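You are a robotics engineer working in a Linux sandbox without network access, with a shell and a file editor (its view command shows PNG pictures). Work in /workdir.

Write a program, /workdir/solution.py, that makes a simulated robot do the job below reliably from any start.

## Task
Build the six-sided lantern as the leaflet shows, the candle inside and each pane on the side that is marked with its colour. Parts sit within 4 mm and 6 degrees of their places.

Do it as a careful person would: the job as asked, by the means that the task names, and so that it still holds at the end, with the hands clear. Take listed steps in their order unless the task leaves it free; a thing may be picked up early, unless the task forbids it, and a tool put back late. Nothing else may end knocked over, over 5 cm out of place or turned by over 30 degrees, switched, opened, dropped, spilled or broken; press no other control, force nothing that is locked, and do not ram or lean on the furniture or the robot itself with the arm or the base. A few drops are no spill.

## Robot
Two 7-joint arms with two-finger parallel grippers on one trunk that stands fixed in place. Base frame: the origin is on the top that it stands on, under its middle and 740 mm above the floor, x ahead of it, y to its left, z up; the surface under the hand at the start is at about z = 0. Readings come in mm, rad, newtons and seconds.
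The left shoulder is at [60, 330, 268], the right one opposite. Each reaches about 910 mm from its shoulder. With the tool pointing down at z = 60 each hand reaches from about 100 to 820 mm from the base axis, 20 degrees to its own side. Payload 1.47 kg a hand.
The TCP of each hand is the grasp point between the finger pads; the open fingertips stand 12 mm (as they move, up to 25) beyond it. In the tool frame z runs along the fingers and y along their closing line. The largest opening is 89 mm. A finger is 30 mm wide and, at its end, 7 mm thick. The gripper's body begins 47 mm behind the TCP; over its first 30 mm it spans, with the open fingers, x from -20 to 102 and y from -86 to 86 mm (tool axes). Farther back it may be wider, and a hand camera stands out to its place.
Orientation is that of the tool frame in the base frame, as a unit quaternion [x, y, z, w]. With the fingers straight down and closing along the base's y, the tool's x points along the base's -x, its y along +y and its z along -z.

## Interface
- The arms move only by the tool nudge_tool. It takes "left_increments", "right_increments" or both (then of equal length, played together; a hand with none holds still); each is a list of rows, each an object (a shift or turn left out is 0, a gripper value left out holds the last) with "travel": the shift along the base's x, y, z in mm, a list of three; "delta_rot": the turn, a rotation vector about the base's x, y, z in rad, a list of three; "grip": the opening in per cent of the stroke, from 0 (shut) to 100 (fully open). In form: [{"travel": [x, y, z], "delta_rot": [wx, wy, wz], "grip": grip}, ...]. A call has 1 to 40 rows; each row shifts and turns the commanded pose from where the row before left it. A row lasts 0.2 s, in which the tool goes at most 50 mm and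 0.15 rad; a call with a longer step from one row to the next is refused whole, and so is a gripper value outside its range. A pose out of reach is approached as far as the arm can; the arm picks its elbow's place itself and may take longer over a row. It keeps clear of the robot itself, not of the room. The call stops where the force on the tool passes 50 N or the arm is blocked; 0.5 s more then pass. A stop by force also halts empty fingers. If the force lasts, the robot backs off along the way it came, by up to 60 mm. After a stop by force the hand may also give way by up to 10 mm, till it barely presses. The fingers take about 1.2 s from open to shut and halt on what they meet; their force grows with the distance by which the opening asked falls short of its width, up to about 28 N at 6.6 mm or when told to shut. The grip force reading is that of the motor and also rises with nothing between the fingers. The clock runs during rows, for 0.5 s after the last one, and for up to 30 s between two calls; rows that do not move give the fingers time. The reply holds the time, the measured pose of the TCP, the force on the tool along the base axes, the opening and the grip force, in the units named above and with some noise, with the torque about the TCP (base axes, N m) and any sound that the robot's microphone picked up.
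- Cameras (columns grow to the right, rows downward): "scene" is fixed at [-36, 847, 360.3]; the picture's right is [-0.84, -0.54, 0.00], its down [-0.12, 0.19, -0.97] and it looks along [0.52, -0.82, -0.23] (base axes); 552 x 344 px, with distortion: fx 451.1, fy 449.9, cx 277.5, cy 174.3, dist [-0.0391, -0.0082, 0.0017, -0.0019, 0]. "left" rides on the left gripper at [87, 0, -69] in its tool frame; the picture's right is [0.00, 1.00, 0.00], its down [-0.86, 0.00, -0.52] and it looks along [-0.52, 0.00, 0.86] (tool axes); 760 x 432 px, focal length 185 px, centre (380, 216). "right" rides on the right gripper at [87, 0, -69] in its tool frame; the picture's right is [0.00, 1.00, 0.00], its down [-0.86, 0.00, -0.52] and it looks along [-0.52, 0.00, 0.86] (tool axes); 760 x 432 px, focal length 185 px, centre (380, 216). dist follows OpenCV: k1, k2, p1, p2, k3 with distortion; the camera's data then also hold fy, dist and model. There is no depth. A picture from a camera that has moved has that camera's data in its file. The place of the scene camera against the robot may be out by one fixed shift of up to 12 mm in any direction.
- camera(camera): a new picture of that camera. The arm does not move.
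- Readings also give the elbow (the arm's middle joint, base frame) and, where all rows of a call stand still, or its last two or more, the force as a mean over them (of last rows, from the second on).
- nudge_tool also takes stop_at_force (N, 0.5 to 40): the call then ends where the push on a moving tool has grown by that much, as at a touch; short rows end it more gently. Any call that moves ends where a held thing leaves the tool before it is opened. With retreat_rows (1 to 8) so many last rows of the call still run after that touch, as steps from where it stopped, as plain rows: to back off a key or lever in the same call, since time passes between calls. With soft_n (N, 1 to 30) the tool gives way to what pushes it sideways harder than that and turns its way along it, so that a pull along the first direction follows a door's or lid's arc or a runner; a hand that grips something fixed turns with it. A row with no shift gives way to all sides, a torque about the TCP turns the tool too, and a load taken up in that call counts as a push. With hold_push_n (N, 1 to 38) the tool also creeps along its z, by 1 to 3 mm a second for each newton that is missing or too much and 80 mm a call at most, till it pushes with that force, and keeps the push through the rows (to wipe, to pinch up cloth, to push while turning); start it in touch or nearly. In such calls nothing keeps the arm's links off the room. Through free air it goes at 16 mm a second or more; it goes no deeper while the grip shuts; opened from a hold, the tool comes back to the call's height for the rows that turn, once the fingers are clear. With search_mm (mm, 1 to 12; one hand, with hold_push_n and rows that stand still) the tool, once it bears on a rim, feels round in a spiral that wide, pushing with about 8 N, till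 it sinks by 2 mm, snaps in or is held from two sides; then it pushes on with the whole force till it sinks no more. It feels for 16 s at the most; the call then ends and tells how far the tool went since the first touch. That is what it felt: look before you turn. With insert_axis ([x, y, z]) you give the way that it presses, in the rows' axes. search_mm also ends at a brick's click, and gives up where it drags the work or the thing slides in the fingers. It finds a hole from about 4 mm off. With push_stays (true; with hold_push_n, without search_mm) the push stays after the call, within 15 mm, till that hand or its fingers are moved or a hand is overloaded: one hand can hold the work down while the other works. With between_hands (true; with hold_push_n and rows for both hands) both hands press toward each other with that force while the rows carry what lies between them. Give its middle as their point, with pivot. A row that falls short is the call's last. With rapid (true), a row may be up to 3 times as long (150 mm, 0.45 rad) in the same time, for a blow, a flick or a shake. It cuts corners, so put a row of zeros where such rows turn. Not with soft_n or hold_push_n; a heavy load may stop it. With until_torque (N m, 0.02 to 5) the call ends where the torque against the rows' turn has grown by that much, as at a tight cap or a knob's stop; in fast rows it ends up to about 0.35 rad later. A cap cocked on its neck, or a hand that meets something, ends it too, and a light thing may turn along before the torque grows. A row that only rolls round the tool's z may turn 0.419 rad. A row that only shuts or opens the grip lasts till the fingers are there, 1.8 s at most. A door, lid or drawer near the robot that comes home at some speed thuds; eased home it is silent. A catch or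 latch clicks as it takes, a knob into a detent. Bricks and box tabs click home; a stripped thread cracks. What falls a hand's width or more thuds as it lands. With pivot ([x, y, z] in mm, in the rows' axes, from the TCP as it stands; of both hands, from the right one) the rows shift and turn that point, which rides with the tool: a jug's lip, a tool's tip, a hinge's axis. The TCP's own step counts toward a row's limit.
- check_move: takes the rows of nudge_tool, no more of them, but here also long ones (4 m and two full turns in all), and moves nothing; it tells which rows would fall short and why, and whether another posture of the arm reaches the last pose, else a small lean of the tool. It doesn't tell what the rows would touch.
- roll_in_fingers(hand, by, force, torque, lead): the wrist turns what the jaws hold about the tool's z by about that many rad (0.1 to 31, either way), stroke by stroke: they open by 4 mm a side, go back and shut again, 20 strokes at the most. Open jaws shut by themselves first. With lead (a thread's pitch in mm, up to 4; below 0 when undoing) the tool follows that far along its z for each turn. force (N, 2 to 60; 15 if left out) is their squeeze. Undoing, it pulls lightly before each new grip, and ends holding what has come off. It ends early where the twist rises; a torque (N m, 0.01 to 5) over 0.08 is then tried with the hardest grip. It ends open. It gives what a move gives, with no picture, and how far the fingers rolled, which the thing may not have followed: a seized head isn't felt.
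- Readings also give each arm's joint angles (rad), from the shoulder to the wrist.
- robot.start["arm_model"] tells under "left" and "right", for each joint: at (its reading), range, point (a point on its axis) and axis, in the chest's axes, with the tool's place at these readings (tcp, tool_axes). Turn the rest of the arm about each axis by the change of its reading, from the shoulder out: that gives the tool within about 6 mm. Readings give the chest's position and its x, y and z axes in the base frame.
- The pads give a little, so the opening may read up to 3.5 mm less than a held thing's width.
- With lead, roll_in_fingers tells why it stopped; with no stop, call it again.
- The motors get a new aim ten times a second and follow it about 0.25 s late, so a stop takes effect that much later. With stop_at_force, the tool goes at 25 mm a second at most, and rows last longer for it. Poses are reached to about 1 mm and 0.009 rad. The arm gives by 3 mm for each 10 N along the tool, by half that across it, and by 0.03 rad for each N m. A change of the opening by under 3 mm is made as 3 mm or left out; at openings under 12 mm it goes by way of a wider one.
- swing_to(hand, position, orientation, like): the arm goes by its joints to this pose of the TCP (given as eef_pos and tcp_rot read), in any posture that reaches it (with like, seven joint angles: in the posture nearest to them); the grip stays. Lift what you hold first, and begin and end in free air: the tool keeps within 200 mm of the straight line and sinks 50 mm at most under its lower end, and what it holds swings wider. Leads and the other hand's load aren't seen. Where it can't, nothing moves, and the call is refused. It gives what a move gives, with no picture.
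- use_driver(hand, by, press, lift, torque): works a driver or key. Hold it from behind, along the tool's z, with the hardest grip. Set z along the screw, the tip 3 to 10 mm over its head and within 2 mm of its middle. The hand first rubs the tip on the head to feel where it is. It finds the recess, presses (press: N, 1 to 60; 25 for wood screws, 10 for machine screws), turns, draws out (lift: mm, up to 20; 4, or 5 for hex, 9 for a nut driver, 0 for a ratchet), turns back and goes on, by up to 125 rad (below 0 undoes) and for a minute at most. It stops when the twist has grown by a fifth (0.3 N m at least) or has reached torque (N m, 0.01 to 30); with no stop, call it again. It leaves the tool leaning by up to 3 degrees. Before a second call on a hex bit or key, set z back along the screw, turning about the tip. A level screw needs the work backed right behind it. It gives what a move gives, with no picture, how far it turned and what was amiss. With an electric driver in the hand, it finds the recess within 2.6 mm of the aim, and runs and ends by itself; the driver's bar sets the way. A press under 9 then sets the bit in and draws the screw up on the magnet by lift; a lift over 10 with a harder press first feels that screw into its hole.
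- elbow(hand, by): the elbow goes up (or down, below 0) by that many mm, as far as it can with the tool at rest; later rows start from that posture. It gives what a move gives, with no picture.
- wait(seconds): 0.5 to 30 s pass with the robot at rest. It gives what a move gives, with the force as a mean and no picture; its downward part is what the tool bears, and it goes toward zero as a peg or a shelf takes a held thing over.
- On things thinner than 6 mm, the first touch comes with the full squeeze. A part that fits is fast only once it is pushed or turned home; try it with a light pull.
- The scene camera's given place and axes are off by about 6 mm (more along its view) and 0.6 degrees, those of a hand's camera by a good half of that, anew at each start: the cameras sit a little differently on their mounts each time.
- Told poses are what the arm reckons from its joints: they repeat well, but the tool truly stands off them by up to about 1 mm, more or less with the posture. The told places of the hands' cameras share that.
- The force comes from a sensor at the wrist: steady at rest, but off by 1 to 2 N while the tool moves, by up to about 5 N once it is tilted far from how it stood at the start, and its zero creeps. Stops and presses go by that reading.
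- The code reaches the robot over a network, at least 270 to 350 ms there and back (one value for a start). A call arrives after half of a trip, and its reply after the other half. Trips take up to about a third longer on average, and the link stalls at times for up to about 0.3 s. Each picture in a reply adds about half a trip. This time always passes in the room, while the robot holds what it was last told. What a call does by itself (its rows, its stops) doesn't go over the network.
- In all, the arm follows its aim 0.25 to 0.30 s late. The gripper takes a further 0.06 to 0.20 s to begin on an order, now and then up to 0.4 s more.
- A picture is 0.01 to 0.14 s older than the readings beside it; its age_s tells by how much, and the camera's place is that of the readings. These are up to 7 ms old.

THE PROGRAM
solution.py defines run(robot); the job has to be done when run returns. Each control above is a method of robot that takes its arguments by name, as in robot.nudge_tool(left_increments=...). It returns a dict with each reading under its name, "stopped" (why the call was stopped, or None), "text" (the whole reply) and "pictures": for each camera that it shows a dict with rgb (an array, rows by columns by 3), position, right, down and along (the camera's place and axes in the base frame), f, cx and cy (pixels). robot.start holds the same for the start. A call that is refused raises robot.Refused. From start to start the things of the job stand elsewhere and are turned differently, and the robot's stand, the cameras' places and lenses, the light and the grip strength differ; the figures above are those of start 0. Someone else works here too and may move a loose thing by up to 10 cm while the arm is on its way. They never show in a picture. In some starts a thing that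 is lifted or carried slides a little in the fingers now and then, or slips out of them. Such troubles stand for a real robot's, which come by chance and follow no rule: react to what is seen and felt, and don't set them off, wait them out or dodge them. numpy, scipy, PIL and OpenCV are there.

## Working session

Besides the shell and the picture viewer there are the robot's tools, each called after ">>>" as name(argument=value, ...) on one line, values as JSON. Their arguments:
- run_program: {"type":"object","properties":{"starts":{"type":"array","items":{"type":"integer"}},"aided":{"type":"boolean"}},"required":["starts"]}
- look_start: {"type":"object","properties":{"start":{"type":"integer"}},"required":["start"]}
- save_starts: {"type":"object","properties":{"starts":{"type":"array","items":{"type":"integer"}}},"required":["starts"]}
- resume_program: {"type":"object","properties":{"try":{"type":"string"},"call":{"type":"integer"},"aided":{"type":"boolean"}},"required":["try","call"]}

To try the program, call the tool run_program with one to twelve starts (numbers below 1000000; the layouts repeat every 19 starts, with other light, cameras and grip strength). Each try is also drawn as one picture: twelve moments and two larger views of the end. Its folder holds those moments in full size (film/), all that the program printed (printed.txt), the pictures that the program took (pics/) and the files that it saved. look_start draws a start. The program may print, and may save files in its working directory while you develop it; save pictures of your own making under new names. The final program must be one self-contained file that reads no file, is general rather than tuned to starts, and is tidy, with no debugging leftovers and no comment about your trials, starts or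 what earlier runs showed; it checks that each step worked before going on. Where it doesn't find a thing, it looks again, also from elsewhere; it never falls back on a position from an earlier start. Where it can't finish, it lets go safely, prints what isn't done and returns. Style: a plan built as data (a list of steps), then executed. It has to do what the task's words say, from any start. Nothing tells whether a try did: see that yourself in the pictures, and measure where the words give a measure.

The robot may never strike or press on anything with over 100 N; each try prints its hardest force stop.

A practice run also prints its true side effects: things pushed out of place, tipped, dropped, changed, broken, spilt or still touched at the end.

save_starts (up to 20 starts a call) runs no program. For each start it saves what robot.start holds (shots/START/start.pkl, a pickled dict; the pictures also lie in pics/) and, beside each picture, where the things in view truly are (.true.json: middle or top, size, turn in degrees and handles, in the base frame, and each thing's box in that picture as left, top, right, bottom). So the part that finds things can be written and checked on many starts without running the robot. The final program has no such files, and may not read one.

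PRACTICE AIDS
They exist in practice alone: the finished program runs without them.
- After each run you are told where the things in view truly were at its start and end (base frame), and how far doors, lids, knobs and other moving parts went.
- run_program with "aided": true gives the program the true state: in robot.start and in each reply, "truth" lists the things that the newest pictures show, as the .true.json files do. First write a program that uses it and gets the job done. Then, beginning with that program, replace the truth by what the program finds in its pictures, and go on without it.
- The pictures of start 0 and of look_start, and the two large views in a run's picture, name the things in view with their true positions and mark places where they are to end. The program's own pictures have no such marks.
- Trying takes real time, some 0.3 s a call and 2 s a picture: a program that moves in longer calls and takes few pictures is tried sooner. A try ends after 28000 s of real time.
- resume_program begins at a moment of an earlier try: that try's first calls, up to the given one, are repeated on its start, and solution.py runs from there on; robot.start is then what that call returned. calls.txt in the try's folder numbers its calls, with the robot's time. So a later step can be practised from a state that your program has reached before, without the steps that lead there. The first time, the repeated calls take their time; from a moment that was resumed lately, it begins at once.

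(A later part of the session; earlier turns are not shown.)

```bash
cd /workdir && cat src/a_head.py src/b_shapes.py src/c_vision.py
```

```text
"""Builds the six-sided lantern: candle, six posts, six panes, roof.

Every part is found with the hand cameras by fitting its known shape to the pictures. Lengths are in mm, angles
in degrees, and a place is a 4 x 4 matrix in the base frame.
"""
from collections import namedtuple
from contextlib import suppress
from dataclasses import dataclass
from functools import cache, cached_property, partial
from itertools import chain, islice, permutations, product
from weakref import proxy

import cv2
import numpy as np
from scipy.ndimage import gaussian_filter, gaussian_filter1d
from scipy.spatial import ConvexHull, cKDTree
from scipy.spatial.transform import Rotation


# ---------------------------------------------------------------- places

def place(x=0.0, y=0.0, z=0.0, yaw=0.0):
    return twist([x, y, z, 0, 0, yaw])


def twist(step):
    """The place given by a shift and a rotation vector."""
    return frame(Rotation.from_rotvec(np.array(step[3:], float), degrees=True).as_matrix(), step[:3])


def frame(axes, origin):
    out = np.eye(4)
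    out[:3, :3], out[:3, 3] = axes, origin
    return out


def untwist(at):
    return np.r_[at[:3, 3], Rotation.from_matrix(at[:3, :3]).as_rotvec(degrees=True)]


def inverse(at):
    return frame(at[:3, :3].T, -at[:3, :3].T @ at[:3, 3])


def apply(at, points):
    return np.asarray(points, float) @ at[:3, :3].T + at[:3, 3]


def yaw_of(at):
    return np.degrees(np.arctan2(at[1, 0], at[0, 0]))


def lean_of(at):
    return np.degrees(np.arccos(min(1.0, abs(at[2, 2]))))


def wrap(angle, period=360):
    return (angle + period / 2) % period - period / 2


def gap(a, b):
    """Level distance between two places."""
    return np.linalg.norm(a[:2, 3] - b[:2, 3])


def unit(vector):
    return vector / (np.linalg.norm(vector) + 1e-9)


def ring(radius, z, corners=24):
    turn = np.arange(corners) * 2 * np.pi / corners
    return np.column_stack([radius * np.cos(turn), radius * np.sin(turn), np.full(corners, float(z))])


def oblong(x0, x1, half_y, z):
    return np.array([[x0, -half_y, z], [x1, -half_y, z], [x1, half_y, z], [x0, half_y, z]], float)


def block(x, y, z):
    return np.array([[a, b, c] for a in x for b in y for c in z], float)


# ---------------------------------------------------------------- the kit

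class Shape:
    """A rigid thing in its own frame: sharp edges, round rods, clear slabs, convex solids and patches of colour."""

    def __init__(self):
        self.edges = np.zeros((0, 2, 3))
        self.rods, self.slabs, self.solids, self.patches = [], [], [], []

    def line(self, a, b, spacing=4.0):
        a, b = np.array(a, float), np.array(b, float)
        length = np.linalg.norm(b - a)
        count = max(1, round(length / spacing))
        points = a + (b - a) * ((np.arange(count) + 1) / (count + 1))[:, None]
        self.edges = np.vstack([self.edges, np.stack([points, np.tile((b - a) / length, (count, 1))], 1)])
        return self

    def loop(self, corners, spacing=4.0):
        for a, b in zip(corners, np.roll(corners, -1, 0)):
            self.line(a, b, spacing)
        return self

    def rod(self, radius, low, high):
        self.rods.append((np.eye(4), radius, low, high))
        return self

    def slab(self, middle, half):
        self.slabs.append((middle, np.array(half)))
        return self.solid(apply(middle, block(*[(-h, h) for h in half])))

    def solid(self, *corners):
        corners = np.vstack(corners)
        self.solids.append((corners, np.unique(ConvexHull(corners).equations.round(5), axis=0)))
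        return self

    def patch(self, colour, points, weight=1.0):
        self.patches.append((colour, np.array(points, float), weight))
        return self

    def add(self, other, at):
        moved = np.stack([apply(at, other.edges[:, 0]), other.edges[:, 1] @ at[:3, :3].T], 1)
        self.edges = np.vstack([self.edges, moved])
        self.rods += [(at @ rod[0], *rod[1:]) for rod in other.rods]
        self.slabs += [(at @ middle, half) for middle, half in other.slabs]
        self.solids += [(apply(at, corners), faces @ inverse(at)) for corners, faces in other.solids]
        self.patches += [(colour, apply(at, points), weight) for colour, points, weight in other.patches]
        return self

    @property
    def corners(self):
        return np.vstack([np.zeros((0, 3))] + [corners for corners, _ in self.solids])

    def clearance(self, points):
        """About how far each point is from the solids; below 0 inside them."""
        return np.min([(points @ faces[:, :3].T + faces[:, 3]).max(-1) for _, faces in self.solids], 0)

    @cached_property
    def filling(self):
        """Points all through the solids."""
        low, high = self.corners.min(0), self.corners.max(0)
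        points = block(*(np.linspace(a, b, 3 + int((b - a) / 8)) for a, b in zip(low, high)))
        return points[self.clearance(points) < 0.5]

    def outline(self, eye):
        """Points and directions of all the edges, with the outlines of rods and slabs as seen from the eye."""
        found = [self.edges]
        for at, radius, low, high in self.rods:
            x, y, _ = apply(inverse(at), eye)
            if np.hypot(x, y) > 1.5 * radius:
                for side in (-1, 1):
                    turn = np.arctan2(y, x) + side * np.arccos(radius / np.hypot(x, y))
                    spot = radius * np.cos(turn), radius * np.sin(turn)
                    found.append(Shape().line(*apply(at, [(*spot, low), (*spot, high)])).edges)
        for at, half in self.slabs:
            for corner, axis in product(block(*[(-h, h) for h in half]), range(3)):
                facing = np.delete(np.sign(corner) * apply(inverse(at), eye) > half, axis)
                if corner[axis] < 0 and facing.sum() == 1:
                    found.append(Shape().line(*apply(at, [corner, corner + 2 * half * np.eye(3)[axis]])).edges)
        found = np.vstack(found)
        return found[:, 0], found[:, 1]


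DECK = 22.0                 # top of the plinth and of the post holder
POST_CIRCLE = 60.2
POST_LENGTH, TENON = 124.0, 14.0
PANE_WIDTH, PANE_HEIGHT = 51.0, 108.0
SLOT_FLOOR = 8.0            # where posts and panes stand in their holders
CANDLE_HEIGHT, RECESS_FLOOR = 48.5, 8.0
ROOF_SKIRT = 10.0
POST_TOP = DECK + POST_LENGTH - TENON

MARK = block([61.8], [-12, -4, 4, 12], [DECK])
PANE_FACE = block([-18, -6, 6, 18], [0], [55, 70, 85, 100])
POST_MIDDLE = ring(1.5, POST_LENGTH, 9)
NOTCHES = [apply(place(yaw=yaw), block([5, 5.8, 6.5], [-1, 0, 1], [POST_LENGTH])) for yaw in (120, -120, 60, -60)]
SOCKETS = [place(yaw=60 * k) @ place(POST_CIRCLE, 0, DECK - TENON) for k in range(6)]
SIDES = [place(yaw=60 * k + 30) @ place(POST_CIRCLE * np.cos(np.pi / 6), 0, DECK, 90) for k in range(6)]
POST_SLOTS = [place(x, y, SLOT_FLOOR) for y in (30, -30) for x in (55, 0, -55)]
PANE_SLOTS = [place(x, y, SLOT_FLOOR) for x in (-42, 42) for y in (-55, 0, 55)]


def plinth_shape():
    shape = Shape().loop(ring(80.35, DECK, 6)).loop(ring(19.75, DECK, 36))
    shape.solid(ring(80.35, DECK, 6), ring(82, 0, 6))
    for k in range(6):
        corner, side = place(yaw=60 * k), place(yaw=60 * k + 30)
        shape.loop(apply(corner, oblong(53.4, 67.0, 5.3, DECK)), 3)
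        shape.loop(apply(side, oblong(56.7, 66.85, 17.15, DECK)), 3)
        shape.patch("mark", apply(side, MARK))
        shape.patch("warm", apply(corner, [(30, 0, DECK), (45, 0, DECK), (40, 23, DECK), (72, 0, DECK)]))
        shape.patch("table", apply(side, block([82], [-30, -10, 10, 30], [0])))
    return shape


def plain_post_shape():
    shape = Shape().rod(8.9, TENON, POST_LENGTH - 2)
    shape.solid(ring(9, TENON, 12), ring(9, POST_LENGTH - 2, 12), ring(7, POST_LENGTH, 12))
    return shape.patch("brass", block([0], [0], [45, 70, 95, 120]), 0.5)


def standing_post_shape():
    return plain_post_shape().loop(ring(9, POST_LENGTH - 1.8))


def round_post_shape():
    """A post of which it is not known how it is turned about its axis."""
    shape = plain_post_shape().rod(4.5, 0, TENON).solid(ring(4.5, 0, 12), ring(4.5, TENON, 12))
    return shape.loop(ring(4.5, 0, 12)).loop(ring(8.9, TENON, 16)).loop(ring(9, POST_LENGTH - 1.8, 16))


def post_shape():
    """A post from close by, with its tenon and its two grooves."""
    shape = plain_post_shape().loop(oblong(-5.3, 5.3, 4.0, 0), 1.5).solid(block([-5.3, 5.3], [-4, 4], [0, TENON]))
    for radius, z in ((8.9, TENON), (9, POST_LENGTH - 2), (7, POST_LENGTH)):
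        rim = ring(radius, z)
        for k in sorted(set(range(24)) - {7, 8, 15, 16}):
            shape.line(rim[k], rim[(k + 1) % 24])
    for groove in (place(yaw=120), place(yaw=-120)):
        shape.line(*apply(groove, block([4.15], [-2.25, 2.25], [POST_LENGTH])), 1.5)
        for y in (-2.25, 2.25):
            shape.line(*apply(groove, block([8.7], [y], [TENON, POST_LENGTH - 2])))
            shape.line(*apply(groove, block([4.15, 6.6], [y], [POST_LENGTH])), 1.2)
    return shape


def loose_pane_shape():
    """A pane with play in its slot: it hides what is behind it, but its edges tell nothing."""
    half = PANE_WIDTH / 2
    shape = Shape().solid(block([-half, half], [-2, 2], [0, 16]), block([-half, half], [-5, 5], [PANE_HEIGHT]))
    return shape.patch("glass", block([-18, 18], [0], [55, 95]))


def holder_shape(half_x, half_y, top, slots, slot_x, slot_y):
    shape = Shape().loop(oblong(-half_x, half_x, half_y, top), 3).loop(oblong(-half_x, half_x, half_y, 0), 5)
    for slot in slots:
        shape.loop(apply(slot, oblong(-slot_x, slot_x, slot_y, top - SLOT_FLOOR)), 3)
    shape.solid(block([-half_x, half_x], [-half_y, half_y], [0, top]))
    for colour, grow, z in (("wood", -7, top), ("table", 9, 0)):
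        rim = Shape().loop(oblong(-half_x - grow, half_x + grow, half_y + grow, z), 20)
        shape.patch(colour, rim.edges[:, 0])
    return shape


def candle_shape():
    shape = Shape().rod(19, 2, CANDLE_HEIGHT).loop(ring(19, CANDLE_HEIGHT, 36)).loop(ring(18.7, 0.5, 36))
    shape.solid(ring(18.7, 0), ring(19, CANDLE_HEIGHT)).solid(ring(4, CANDLE_HEIGHT, 6), ring(4, 68, 6))
    for colour, radius in (("cream", 13), ("pale", 13), ("table", 30), ("plain", 30)):
        shape.patch(colour, ring(radius, CANDLE_HEIGHT, 12))
    return shape


def roof_shape():
    shape = Shape().loop(ring(76, 14, 6), 3).rod(8, 70, 88)
    shape.solid(ring(76, 0, 6), ring(76, 14, 6), ring(42, 32, 6))
    shape.solid(ring(34, 32, 12), ring(34, 45, 12), ring(24, 60, 12), ring(8, 68, 12))
    shape.solid(ring(8, 68, 12), ring(10, 92, 12), ring(3, 102, 12))
    for k in range(6):
        shape.patch("brass", apply(place(yaw=60 * k), [(66, 0, 18), (50, 29, 18), (45, 0, 30), (15, 0, 64)]))
        shape.patch("table", apply(place(yaw=60 * k + 30), block([76], [-28, 0, 28], [0])))
    return shape


POST, CANDLE, ROOF = post_shape(), candle_shape(), roof_shape()
PANE = Shape().slab(place(z=PANE_HEIGHT / 2), [PANE_WIDTH / 2, 2, PANE_HEIGHT / 2])
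POST_HOLDER = holder_shape(80, 50, DECK, POST_SLOTS, 6.8, 5.3)
PANE_HOLDER = holder_shape(80, 75, 24, PANE_SLOTS, 27, 3.2)


def finger_length(opening):
    """How far the fingertips stand beyond the TCP."""
    return np.sqrt(55 ** 2 - (opening / 2 - 8) ** 2) - 29.5


def gripper_shape(opening):
    """The hand in its tool frame."""
    shape = Shape().solid(block([-38, 38], [-52, 52], [-150, -47]))
    inner, tip = opening / 2 + 1.5, finger_length(opening)
    for side in (-1, 1):
        shape.solid(block([-16, 16], [side * inner, side * (inner + 8)], [tip]),
                    block([-17, 17], [side * inner, side * (inner + 17)], [tip - 42]))
        shape.solid(block([-18, 18], [side * (inner + 3), side * (inner + 20)], [tip - 40]),
                    block([-18, 18], [side * 10, side * (inner / 2 + 62)], [-60]))
    return shape


# ---------------------------------------------------------------- seeing

CAMERA_IN_TOOL = frame(Rotation.from_euler("y", -31.1, degrees=True).as_matrix() @ place(yaw=90)[:3, :3], [87, 0, -69])

# A shape's place, the share of its edge points in sight that lie on edges in the pictures, and how many are in sight.
Fit = namedtuple("Fit", "at share count")


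class View:
    """A picture of a hand camera. The mount is that camera's offset from its told place."""

    def __init__(self, picture, mount, opening):
        self.rgb = np.asarray(picture["rgb"], np.uint8)
        self.focal = picture["f"]
        self.centre = np.array([picture["cx"], picture["cy"]]) - 0.5
        axes = Rotation.from_matrix(np.column_stack([picture[k] for k in ("right", "down", "along")])).as_matrix()
        self.told = frame(axes, picture["position"])
        self.tool = self.told @ inverse(CAMERA_IN_TOOL)
        self.mount = mount
        self.gripper = Shape().add(gripper_shape(opening), self.tool)

    @property
    def camera(self):
        return self.told @ self.mount

    @cached_property
    def tones(self):
        return Tones(self)

    def pixels(self, points):
        seen = apply(inverse(self.camera), points)
        return self.focal * seen[..., :2] / np.maximum(seen[..., 2:], 1.0) + self.centre

    def sample(self, pixels, image=None):
        columns, rows = np.moveaxis(np.float32(pixels), -1, 0)
        return np.float32(cv2.remap(self.rgb if image is None else image, columns, rows, cv2.INTER_LINEAR))

    def inside(self, pixels, border=4):
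        return ((pixels > border) & (pixels < np.array(self.rgb.shape[1::-1]) - 1 - border)).all(-1)

    def hidden(self, points, shape, margin):
        """Which points lie behind the shape's solids, grown by the margin."""
        eye = self.camera[:3, 3]
        out = np.zeros(len(points), bool)
        for _, faces in shape.solids:
            start = points @ faces[:, :3].T + faces[:, 3] - margin
            end = faces[:, :3] @ eye + faces[:, 3] - margin
            crossing = start / np.where(start == end, 1e-9, start - end)
            enter = np.where((start > 0) & (end <= 0), crossing, 0).max(1)
            leave = np.where((start <= 0) & (end > 0), crossing, 1).min(1)
            out |= (enter < leave) & ~((start > 0) & (end > 0)).any(1)
        return out

    def shows(self, points, own, others):
        free = self.inside(self.pixels(points)) & ~self.hidden(points, self.gripper, 1.0)
        return free & ~self.hidden(points, own, -0.4) & ~self.hidden(points, others, 1.5)


class Probe:
    """The contrast across each visible edge point of a shape in one view, and how those points move with it."""
    STEP = 0.25

    def __init__(self, view, shape, at, others, reach):
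        points, directions = shape.outline(apply(inverse(at), view.camera[:3, 3]))
        shown = view.shows(apply(at, points), Shape().add(shape, at), others)
        points, directions = points[shown], directions[shown]
        to_camera = inverse(view.camera) @ at
        seen, along = apply(to_camera, points), directions @ to_camera[:3, :3].T
        plane = np.cross(seen, along)
        plane /= np.linalg.norm(plane[:, :2], axis=1, keepdims=True) + 1e-9
        slope = plane * view.focal / seen[:, 2:]
        own = slope @ to_camera[:3, :3]
        self.by_place = np.hstack([own, np.radians(np.cross(points, own))])
        self.by_mount = -np.hstack([slope, np.radians(np.cross(seen, slope))])
        self.offsets = np.arange(-reach - 1.5, reach + 1.6, self.STEP)
        self.contrast = np.zeros((len(points), len(self.offsets)))
        if len(points):
            rays = view.pixels(apply(at, points))[:, None] + self.offsets[:, None] * plane[:, None, :2]
            change = gaussian_filter1d(view.sample(rays), 0.5 / self.STEP, axis=1, order=1) / self.STEP
            self.contrast = np.linalg.norm(change, axis=2)

    def support(self, steps):
        """How well the edges would lie on contrast after each of these small steps of the shape."""
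        peaks = self.contrast - gaussian_filter1d(self.contrast, 2.0 / self.STEP, axis=1, mode="nearest")
        peaks = np.maximum(peaks, 0)
        peaks = gaussian_filter1d(peaks / (peaks + 4), 0.6 / self.STEP, axis=1)
        index = np.rint((steps @ self.by_place.T - self.offsets[0]) / self.STEP).astype(int)
        return peaks[np.arange(len(peaks)), np.clip(index, 0, len(self.offsets) - 1)].sum(1)

    def nearest(self, reach):
        """The offset in pixels of the picture's edge from each point, and whether there is such an edge."""
        before, here, after = self.contrast[:, :-2], self.contrast[:, 1:-1], self.contrast[:, 2:]
        offsets = self.offsets[1:-1]
        merit = np.sqrt(here) * np.exp(-0.5 * (offsets / reach) ** 2) * ((here > before) & (here >= after) & (here > 5))
        pick = np.arange(len(merit)), merit.argmax(1)
        bend = np.minimum(before[pick] - 2 * here[pick] + after[pick], -1e-6)
        offset = offsets[pick[1]] + self.STEP * np.clip((before[pick] - after[pick]) / (2 * bend), -1, 1)
        return offset, merit[pick] > 0


ON_TABLE = np.array([20, 20, 0, 0, 0, 20.0])


def snap(views, shape, starts, others, span, toll=0.0, start_toll=0.0):
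    """The place with the best edge support on grids round the starts, that far along and about each own axis."""
    shares = np.stack(np.meshgrid(*(np.linspace(-1, 1, 13) if s else [0.0] for s in span)), -1).reshape(-1, 6)
    support = np.array([sum(Probe(view, shape, at, others, 16).support(shares * span) for view in views)
                        - start_toll * k for k, at in enumerate(starts)]) - toll * np.sqrt(abs(shares)).sum(1)
    start, step = np.unravel_index(support.argmax(), support.shape)
    return starts[start] @ twist(shares[step] * span)


def fit(views, shape, at, others, freedom=ON_TABLE, mount_freedom=np.zeros(6), reaches=(2.5, 1.5, 1.0, 1.0)):
    """Moves the shape, and the camera's mount if that is given freedom, till its edges lie on those in the views."""
    freedom = np.r_[freedom, mount_freedom]
    free = freedom > 0
    prior, total = np.diag(1 / freedom[free] ** 2), np.zeros(free.sum())
    for reach in reaches:
        probes = [Probe(view, shape, at, others, 2 * reach) for view in views]
        offset, found = np.hstack([probe.nearest(reach) for probe in probes])
        slopes = np.vstack([np.hstack([probe.by_place, probe.by_mount]) for probe in probes])[:, free]
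        step = np.zeros(12)
        for _ in range(6):
            miss = offset - slopes @ step[free]
            weight = found / (1 + (miss / (0.4 * reach)) ** 2)
            information = (slopes.T * weight) @ slopes + prior
            step[free] = np.linalg.solve(information, (slopes.T * weight) @ offset - prior @ total)
        total += step[free]
        at = at @ twist(step[:6])
        for view in views:
            view.mount = view.mount @ twist(step[6:])
    return Fit(at, (found * (abs(miss) < 0.8)).sum() / max(1, len(miss)), len(miss))


def fit_in_turn(views, shape, at, others, freedom):
    """Fits a shape to the first view, and checks that in the others, which may show it a few mm away."""
    fits = [fit(views[:1], shape, at, others, 20 * freedom, reaches=(4, 2.5, 1.5, 1, 1))]
    for view in views[1:]:
        fits.append(fit([view], shape, snap([view], shape, [fits[0].at], others, 5 * freedom), others, 4 * freedom))
    count = sum(found.count for found in fits)
    return Fit(fits[0].at, sum(found.share * found.count for found in fits) / max(1, count), count)


def fit_mount(sightings, shape):
    """Finds a camera's mount from its views of a shape on the table, each with the place where it seemed to be."""
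    views = [view for view, _ in sightings]
    effects = np.vstack([np.hstack([np.eye(3, 2), -view.camera[:3, :3]]) for view in views])
    x, y, *shift = np.linalg.lstsq(effects, np.hstack([at[:3, 3] for _, at in sightings]), rcond=None)[0]
    for view in views:
        view.mount = view.mount @ place(*shift)
    at = place(x, y, 0, yaw_of(sightings[-1][1]))
    return fit(views, shape, at, Shape(), ON_TABLE, np.array([3, 3, 3, 0.6, 0.6, 0.6]), (4, 2.5, 1.5, 1, 1))
```

```bash
cd /workdir && cat src/d_search.py
```

```text
# ---------------------------------------------------------------- colours

# Ranges of log(red / green), log(green / blue) and log(green), each taken against the table's, and perhaps of
# log(green) against its surroundings.
TONES = {
    "table": [(-0.08, 0.07), (-0.1, 0.12), (-9, 0.16)],
    "plain": [(-0.12, 0.1), (-0.12, 0.15), (-9, 9), (-9, 0.12)],
    "cream": [(-0.15, 0.08), (-0.08, 0.25), (0.16, 9)],
    "pale": [(-0.15, 0.12), (-0.08, 0.33), (-9, 9), (0.12, 9)],
    "wood": [(0.08, 0.38), (0.02, 0.33), (-9, -0.2)],
    "warm": [(0.09, 0.36), (0.3, 0.72), (-9, 9)],
    "brass": [(0.08, 0.6), (0.55, 9), (-9, 9)],
    "green": [(-9, -0.06), (0.1, 9), (-9, 9)],
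    "blue": [(-9, 0.1), (-9, -0.14), (-9, 9)],
    "orange": [(0.34, 9), (0.05, 9), (-9, 9)],
    "peach": [(0.12, 0.5), (0.2, 0.8), (-0.03, 9)],
}
COLOURS = ("blue", "green", "orange")
MARK_TONES = ("blue", "green", "peach")
BLENDS = {"glass": COLOURS, "mark": MARK_TONES}
WORK_AREA = np.array([(40.0, -520.0), (640.0, 660.0)])


class Tones:
    """The colours in a view, freed of the camera's cast."""

    def __init__(self, view):
        self.view, self.maps = proxy(view), {}
        table = block(range(100, 520, 20), range(-300, 460, 20), [0])
        table = table[view.shows(table, Shape(), Shape())]
        white = np.median(view.sample(view.pixels(table)[None])[0], 0) if len(table) else view.rgb.mean((0, 1))
        smooth = cv2.GaussianBlur(np.float32(view.rgb), (0, 0), 0.6)
        red, green, blue = np.moveaxis(np.log((smooth + 4) / (white + 4)), 2, 0)
        around = np.log((cv2.medianBlur(view.rgb[..., 1].copy(), 91) + 4.0) / (white[1] + 4))
        self.ratios = np.float16(np.dstack([red - green, green - blue, green, green - around]))
        rows, columns = np.mgrid[2:view.rgb.shape[0]:4, 2:view.rgb.shape[1]:4]
        rays = np.dstack([(np.dstack([columns, rows]) - view.centre) / view.focal, np.ones(rows.shape)])
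        covered = view.hidden(apply(view.camera, 400 * rays.reshape(-1, 3)), view.gripper, 2.0)
        self.clear = cv2.resize(np.uint8(~covered).reshape(rows.shape), view.rgb.shape[1::-1])

    def likeness(self, colour):
        """From 0 to 1 for each pixel."""
        if colour in BLENDS:
            return np.max([self.likeness(one) for one in BLENDS[colour]], 0)
        low, high = np.float32(TONES[colour]).T
        ratios = self.ratios[..., :len(low)]
        return np.clip(np.minimum(ratios - low, high - ratios).min(2) / 0.08 + 0.5, 0, 1)

    def votes(self, colour, points):
        """1 where a point shows that colour, -1 where it shows another, 0 where it is out of sight."""
        if colour not in self.maps:
            self.maps[colour] = np.int16(100 * (2 * self.likeness(colour) - 1) * self.clear)
        return self.view.sample(self.view.pixels(points), self.maps[colour]) / 100


def likely_places(views, shape, area, yaws, count=6, cell=4.0, rim=32):
    """The places in the area where the views best show the shape's colours."""
    x, y = np.meshgrid(*(np.arange(low - rim * cell, high + rim * cell, cell) for low, high in area.T), indexing="ij")
    spots = [(colour, point, weight) for colour, points, weight in shape.patches for point in points]
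    maps = {(colour, z): sum(view.tones.votes(colour, np.dstack([x, y, np.full(x.shape, z)])) for view in views)
            for colour, z in {(colour, point[2]) for colour, point, _ in spots}}
    rows, columns = np.array(x.shape) - 2 * rim
    score = np.zeros((len(yaws), rows, columns), np.float32)
    for layer, yaw in zip(score, yaws):
        cells = rim + np.rint(apply(place(yaw=yaw), [point for _, point, _ in spots]) / cell).astype(int)
        for (colour, point, weight), (i, j, _) in zip(spots, cells):
            layer += weight * maps[colour, point[2]][i:i + rows, j:j + columns]
    found = []
    for _ in range(count):
        k, i, j = np.unravel_index(score.argmax(), score.shape)
        found.append(place(x[i + rim, j + rim], y[i + rim, j + rim], 0, yaws[k]))
        score[abs(yaws - yaws[k]) <= 15, max(0, i - 4):i + 5, max(0, j - 4):j + 5] = -np.inf
    return found


def colour_match(views, shape, at, others):
    """The share of the shape's patches in sight that show their colour."""
    total = seen = 0.0
    for view in views:
        for colour, points, weight in shape.patches:
            points = apply(at, points)
            points = points[view.shows(points, Shape(), others)]
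            if len(points):
                total += weight * view.tones.votes(colour, points[None]).sum()
                seen += weight * len(points)
    return 0.5 + 0.5 * total / seen if seen else 0.0


def best_views(views, shape, at, others, count=4):
    """The views that show most of the shape, and show it largest."""
    def extent(view):
        points = apply(at, shape.outline(apply(inverse(at), view.camera[:3, 3]))[0][::3])
        points = points[view.shows(points, Shape().add(shape, at), others)]
        return (1 / np.linalg.norm(points - view.camera[:3, 3], axis=1)).sum()
    return sorted(views, key=extent, reverse=True)[:count]


def colour_votes(views, colours, points, others):
    """For each colour, the share of the points in sight that show it."""
    votes = [[view.tones.votes(colour, points[None])[0][view.shows(points, Shape(), others)] for view in views]
             for colour in colours]
    return np.array([(np.hstack(some) + 1).sum() / max(2, 2 * len(np.hstack(some))) for some in votes])


def two_of_each(votes):
    """Gives six things two of each colour by their votes; None if another way to do so is nearly as good."""
    def total(order):
        return sum(vote[k] for vote, k in zip(votes, order))

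    orders = sorted(set(permutations([0, 0, 1, 1, 2, 2])), key=total, reverse=True)
    if total(orders[0]) - total(orders[1]) < 0.3:
        return None
    return [COLOURS[k] for k in orders[0]]


# ---------------------------------------------------------------- a part that may lie anyhow

def unexplained(view, part, known):
    """Votes for each pixel: for the part's colour in patches of its size, unless a known part accounts for it."""
    likeness = cv2.morphologyEx(view.tones.likeness(part.tone), cv2.MORPH_CLOSE, np.ones((7, 7)))
    breadth = int(2 * np.ptp(part.kind.shape.corners[:, 0]))
    votes = 2 * likeness - 0.7 - 1.3 * cv2.blur(likeness, (breadth, breadth)) ** 2
    for other in known:
        cover = np.zeros(votes.shape, np.uint8)
        for corners, _ in other.kind.standing.solids:
            cv2.fillConvexPoly(cover, cv2.convexHull(np.int32(view.pixels(apply(other.at, corners)).round())), 1)
        cover = cv2.dilate(cover, np.ones((3, 3))) > 0
        votes[cover] = np.maximum(votes[cover], 0) * (other.tone != part.tone)
    return votes * view.tones.clear


def blobs(views, maps, near, cell=8.0):
    """Yields the spots over the table that get most votes, by turns near a place and anywhere; more with more views."""
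    steps = [np.arange(low, high, cell) for low, high in WORK_AREA.T] + [np.arange(cell / 2, 120, cell)]
    grid = np.stack(np.meshgrid(*steps, indexing="ij"), -1)
    rows = grid.reshape(len(grid), -1, 3)
    total = sum(view.sample(view.pixels(rows), votes) for view, votes in zip(views, maps)).reshape(grid.shape[:3])
    total = gaussian_filter(np.maximum(total, 0) ** 2, 1.5)
    close_by = np.linalg.norm(grid[..., :2] - near[:2, 3], axis=3) < 170
    for k in range(len(views) + 3):
        spot = grid[np.unravel_index((total * (close_by | k % 2)).argmax(), total.shape)]
        total[np.linalg.norm((grid - spot) * [1, 1, 0.7], axis=3) < 40] = -1
        yield spot


def fill_blob(views, maps, shape, spot, aloft):
    """The place near a spot, up to that far over the table, in which the shape covers most votes, and those votes."""
    random = np.random.default_rng(0)
    points = random.uniform(shape.corners.min(0), shape.corners.max(0), (1000, 3))
    points = points[shape.clearance(points) < 0][:80]
    middle = points.mean(0)
    turns, spots = Rotation.from_quat(random.normal(size=(3000, 4))), random.normal(spot, 10, (3000, 3))
    for size in np.geomspace(1, 0.05, 12):
        cloud = (points - middle) @ turns.inv().as_matrix()
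        spots[:, 2] = np.clip(spots[:, 2], -cloud[..., 2].min(1), aloft - cloud[..., 2].min(1))
        merit = np.zeros(len(spots))
        for view, votes in zip(views, maps):
            pixels = view.pixels(spots[:, None] + cloud)
            spread = pixels - pixels.mean(1, keepdims=True)
            area = np.sqrt(abs(np.linalg.det(spread.transpose(0, 2, 1) @ spread)))
            merit += area * view.sample(pixels, votes).mean(1)
        best = np.argsort(-merit)[:12].repeat(40)
        at = frame(turns[best[0]].as_matrix(), spots[best[0]]) @ place(*-middle)
        turns = turns[best] * Rotation.from_rotvec(random.normal(0, 0.3 * size, (len(best), 3)))
        spots = random.normal(spots[best], 10 * size)
    return at, merit.max()


def end_for_end(at, length):
    return at @ twist([0, 0, length, 180, 0, 0])


def right_way_round(views, shape, at):
    """Shifts a round part along its axis, or turns it end for end, till its outline is what stands out in the views."""
    radius, length = shape.corners.max(0)[[0, 2]]
    along = np.arange(-25.0, length + 26)
    across = np.array([-radius - 4, *radius * np.linspace(-0.76, 0.76, 7), radius + 4])
    stands_out = 0
    for view in views:
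        side = unit(np.cross(at[:3, 2], at[:3, 3] - view.camera[:3, 3]))
        points = at[:3, 3] + along[:, None, None] * at[:3, 2] + across[:, None] * side
        tones = np.log(view.sample(view.pixels(points)) + 8)
        change = tones[:, 1:-1, None] - tones[:, None, [0, -1]]
        change = np.linalg.norm(change - 0.7 * change.mean(3, keepdims=True), axis=3).min(2)
        stands_out = stands_out + np.tanh(change / 0.2) - 0.5
    strip = block(across[1:-1], [0], along).reshape(-1, len(along), 3).swapaxes(0, 1)
    choices = [end @ place(z=by) for end in (np.eye(4), end_for_end(np.eye(4), length)) for by in range(-22, 23)]
    return at @ max(choices, key=lambda choice: stands_out[shape.clearance(apply(inverse(choice), strip)) < 0].sum())


def notch_contrast(view, at):
    """How much a post's top differs from its middle at the two notches that its grooves leave, and opposite them."""
    tones = np.log(view.sample(view.pixels(apply(at, [POST_MIDDLE] + NOTCHES))) + 8)
    return np.linalg.norm(tones[1:] - tones[0].mean(0), axis=2).mean(1) @ [1, 1, -1, -1]


def fit_loose(views, kind, at, others, reaches=(4, 2.5, 1.5, 1, 1)):
    """Fits a part that is free to lie any way, from about this place."""
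    freedom = np.array([3, 3, 3, 3, 3, 3 * (not kind.rolls)])
    at = snap(views, kind.rough, [at], others, [0, 0, 6, 0, 0, 30 * (kind.name == "roof")], toll=2)
    found = fit(views, kind.rough, at, others, freedom, reaches=reaches)
    if kind.rolls and lean_of(found.at) > 45:
        turned = fit(views, kind.rough, right_way_round(views, kind.rough, found.at), others, freedom)
        return turned if turned.share > found.share - 0.15 else found
    if found.at[2, 2] < -0.5 and kind.name != "roof":
        return fit(views, kind.rough, end_for_end(found.at, kind.rough.corners[:, 2].max()), others, freedom)
    return found


def worth_of(found, views, part, others):
    """How well a fit agrees with the views in edges and colour without lying inside other parts; 1.5 at best."""
    points = apply(found.at, part.kind.rough.filling)
    inside = (others.clearance(points) < -1.5) & (points[:, 2] > DECK + 3)
    colour = colour_votes(views, [part.tone], points, others)[0]
    return found.share * found.count / (found.count + 25) + 0.5 * colour - 2 * max(0, inside.mean() - 0.05)


def best_nearby(found, views, part, others, trials=24):
    """Fits a loose part again from places round the best one so far, since one fit may stick at wrong edges."""
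    random, middle = np.random.default_rng(0), place(*part.kind.rough.filling.mean(0))
    for _ in range(trials):
        at = found.at @ middle @ twist(random.normal(0, [5, 5, 5, 7, 7, 7])) @ inverse(middle)
        found = max(found, fit_loose(views, part.kind, at, others), key=lambda one: worth_of(one, views, part, others))
    return found


def levelled(views, shape, at, others):
    """Makes a part's edges level that are nearly so, if it then rests on the table or a deck and the views allow it."""
    def refit(at):
        return fit(views, shape, at, others, np.array([3, 3, 3, 0, 0, 0]), reaches=(1.5, 1, 1))

    found, middle = refit(at), place(*apply(at, shape.filling.mean(0)))
    for axis in (2, 0, 1):
        edge = found.at[:3, axis]
        tip = np.degrees(np.arcsin(edge[2].clip(-1, 1))) * unit(np.cross([0, 0, 1], edge))
        if abs(edge[2]) < 0.15:
            level = refit(middle @ twist([0, 0, 0, *tip]) @ inverse(middle) @ found.at)
            miss = min(np.array([0, DECK + 1]) - apply(level.at, shape.corners)[:, 2].min(), key=abs)
            if abs(miss) < 5 and level.share > found.share - 0.04:
                found = level._replace(at=raised(level.at, miss))
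    return found.at


def notch_match(view, at, yaws, shifts):
    """For each yaw, how well a post's top shows notches at its grooves and nowhere else, after the best shift."""
    points = np.vstack([POST_MIDDLE, ring(5, POST_LENGTH, len(yaws)), ring(6, POST_LENGTH, len(yaws))])
    tones = np.log(view.sample(view.pixels(apply(at, block(shifts, shifts, [0])[:, None] + points))) + 8)
    middle, rim = np.split(tones, [len(POST_MIDDLE)], axis=1)
    differs = np.tanh(2 * np.linalg.norm(rim - middle.mean(1, keepdims=True), axis=2))
    off = abs(abs(wrap(np.tile(yaws, 2)[:, None] - yaws)) - 120)
    return (differs @ ((off < 14) / (off < 14).sum(0) - 2.5 * (off > 28) / (off > 28).sum(0))).max(0)


def turned_by_grooves(views, at, others):
    """Turns a post that is more or less upright about its axis, till its grooves are where the views show them.

    Each view is matched by itself, since they may disagree by a few mm on where the post is.
    """
    yaws, shifts, merit = np.arange(0, 360, 6), np.arange(-2.5, 2.6, 0.5), 0
    steps = np.pad(block(shifts, shifts, [-1.5, 0, 1.5]), ((0, 0), (0, 3)))
    for view in views:
        probes = (Probe(view, POST, at @ place(yaw=yaw), others, 16) for yaw in yaws)
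        merit += np.array([probe.support(steps).max() - 0.3 * len(probe.contrast) for probe in probes])
        from_above = unit(apply(inverse(at), view.camera[:3, 3]) - [0, 0, POST_LENGTH])[2] > 0.4
        if from_above and view.shows(apply(at, POST_MIDDLE), Shape(), others).all():
            merit += 40 * notch_match(view, at, yaws, shifts)
    return fit(views, POST, at @ place(yaw=yaws[merit.argmax()]), others, np.array([1, 1, 1, 1, 1, 5])).at


# ---------------------------------------------------------------- a part in the fingers

def along_part(held):
    """The tool frame, swivelled so that its z runs down a part that is held by its top."""
    return twist([0, 0, 0, 0, np.degrees(np.arctan2(-held[0, 2], -held[2, 2])), 0])


def fit_in_hand(view, part, held, others):
    """The part's place in the tool frame if it has slid straight down or twisted, or None if it is not seen there."""
    grip, local = view.tool @ along_part(held), inverse(along_part(held)) @ held
    shape, up = Shape().add(part.kind.shape, local), -grip[:3, 2]
    if part.colour:
        slides = np.arange(-34, 6, 0.5)
        strip = apply(view.tool @ held, block(np.arange(-24.5, 25), [0], [PANE_HEIGHT]))
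        strip = strip[np.argsort(np.linalg.norm(strip - view.camera[:3, 3], axis=1))]
        line = np.vstack([strip, strip + strip[-1] - strip[0]]) + slides[:, None, None] * up
        likeness = view.tones.likeness(part.colour)
        votes = np.max([view.sample(view.pixels(line + y * view.tool[:3, 1]), likeness) for y in (-1, 0, 1)], 0)
        merit = votes[:, :len(strip)].mean(1) - votes[:, len(strip):].mean(1)
        if merit.max() < 0.3:
            return None
        at = grip @ place(z=-slides[merit.argmax()])
        found = fit([view], shape, at, others, np.array([0, 1, 0, 0.3, 0, 0]), reaches=(1.5, 1, 1))
    else:
        twists = part.kind.name == "roof" or wrap(15 * round(heading_of(inverse(held)) / 15)) in GROOVE_IN_SIGHT
        starts = [grip @ place(z=slide) for slide in range(0, 33, 4)]
        at = snap([view], shape, starts, others, [0, 1.5, 2, 0, 0, 0], start_toll=0.4)
        at = snap([view], shape, [at], others, [0, 1.5, 1.5, 0, 3 * (part.kind.name != "candle"), 12 * twists], toll=3)
        found = fit([view], shape, at, others, np.array([0.5, 1, 3, 0.3, 0.3, 3 * twists]), reaches=(1.5, 1, 1))
    return inverse(view.tool) @ found.at @ local if found.share > 0.45 else None


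def fit_from_two_sides(views, part, held):
    """The part's place in the tool frame of the first view, after any slide or swivel between the pads, or None."""
    tool, fingers, down = views[0].tool, views[0].gripper, -held[:3, 2]
    shape, starts = Shape().add(part.kind.rough, held), [tool]
    ranges = [(0, 12), (0, 36), (-16, 36), (16, 36)]        # the shift aside, and the longest slide
    for swivels, (aside, longest) in product(np.array_split(np.arange(-45, 46, 3), 5), ranges):
        slides = [by * down + np.cross([0, aside, 0], down) for by in range(-6, longest + 1, 6)]
        trials = [tool @ twist([*slide, 0, swivel, 0]) for slide in slides for swivel in swivels]
        starts.append(snap(views, shape, trials, fingers, [8, 0, 4, 0, 0, 0]))
    fits = [fit_loose(views, part.kind, at @ held, fingers, reaches=(2.5, 1.5, 1, 1)) for at in starts]
    found = max(fits, key=lambda found: worth_of(found, views, part, fingers))
    return inverse(tool) @ found.at if found.share > 0.45 else None
```

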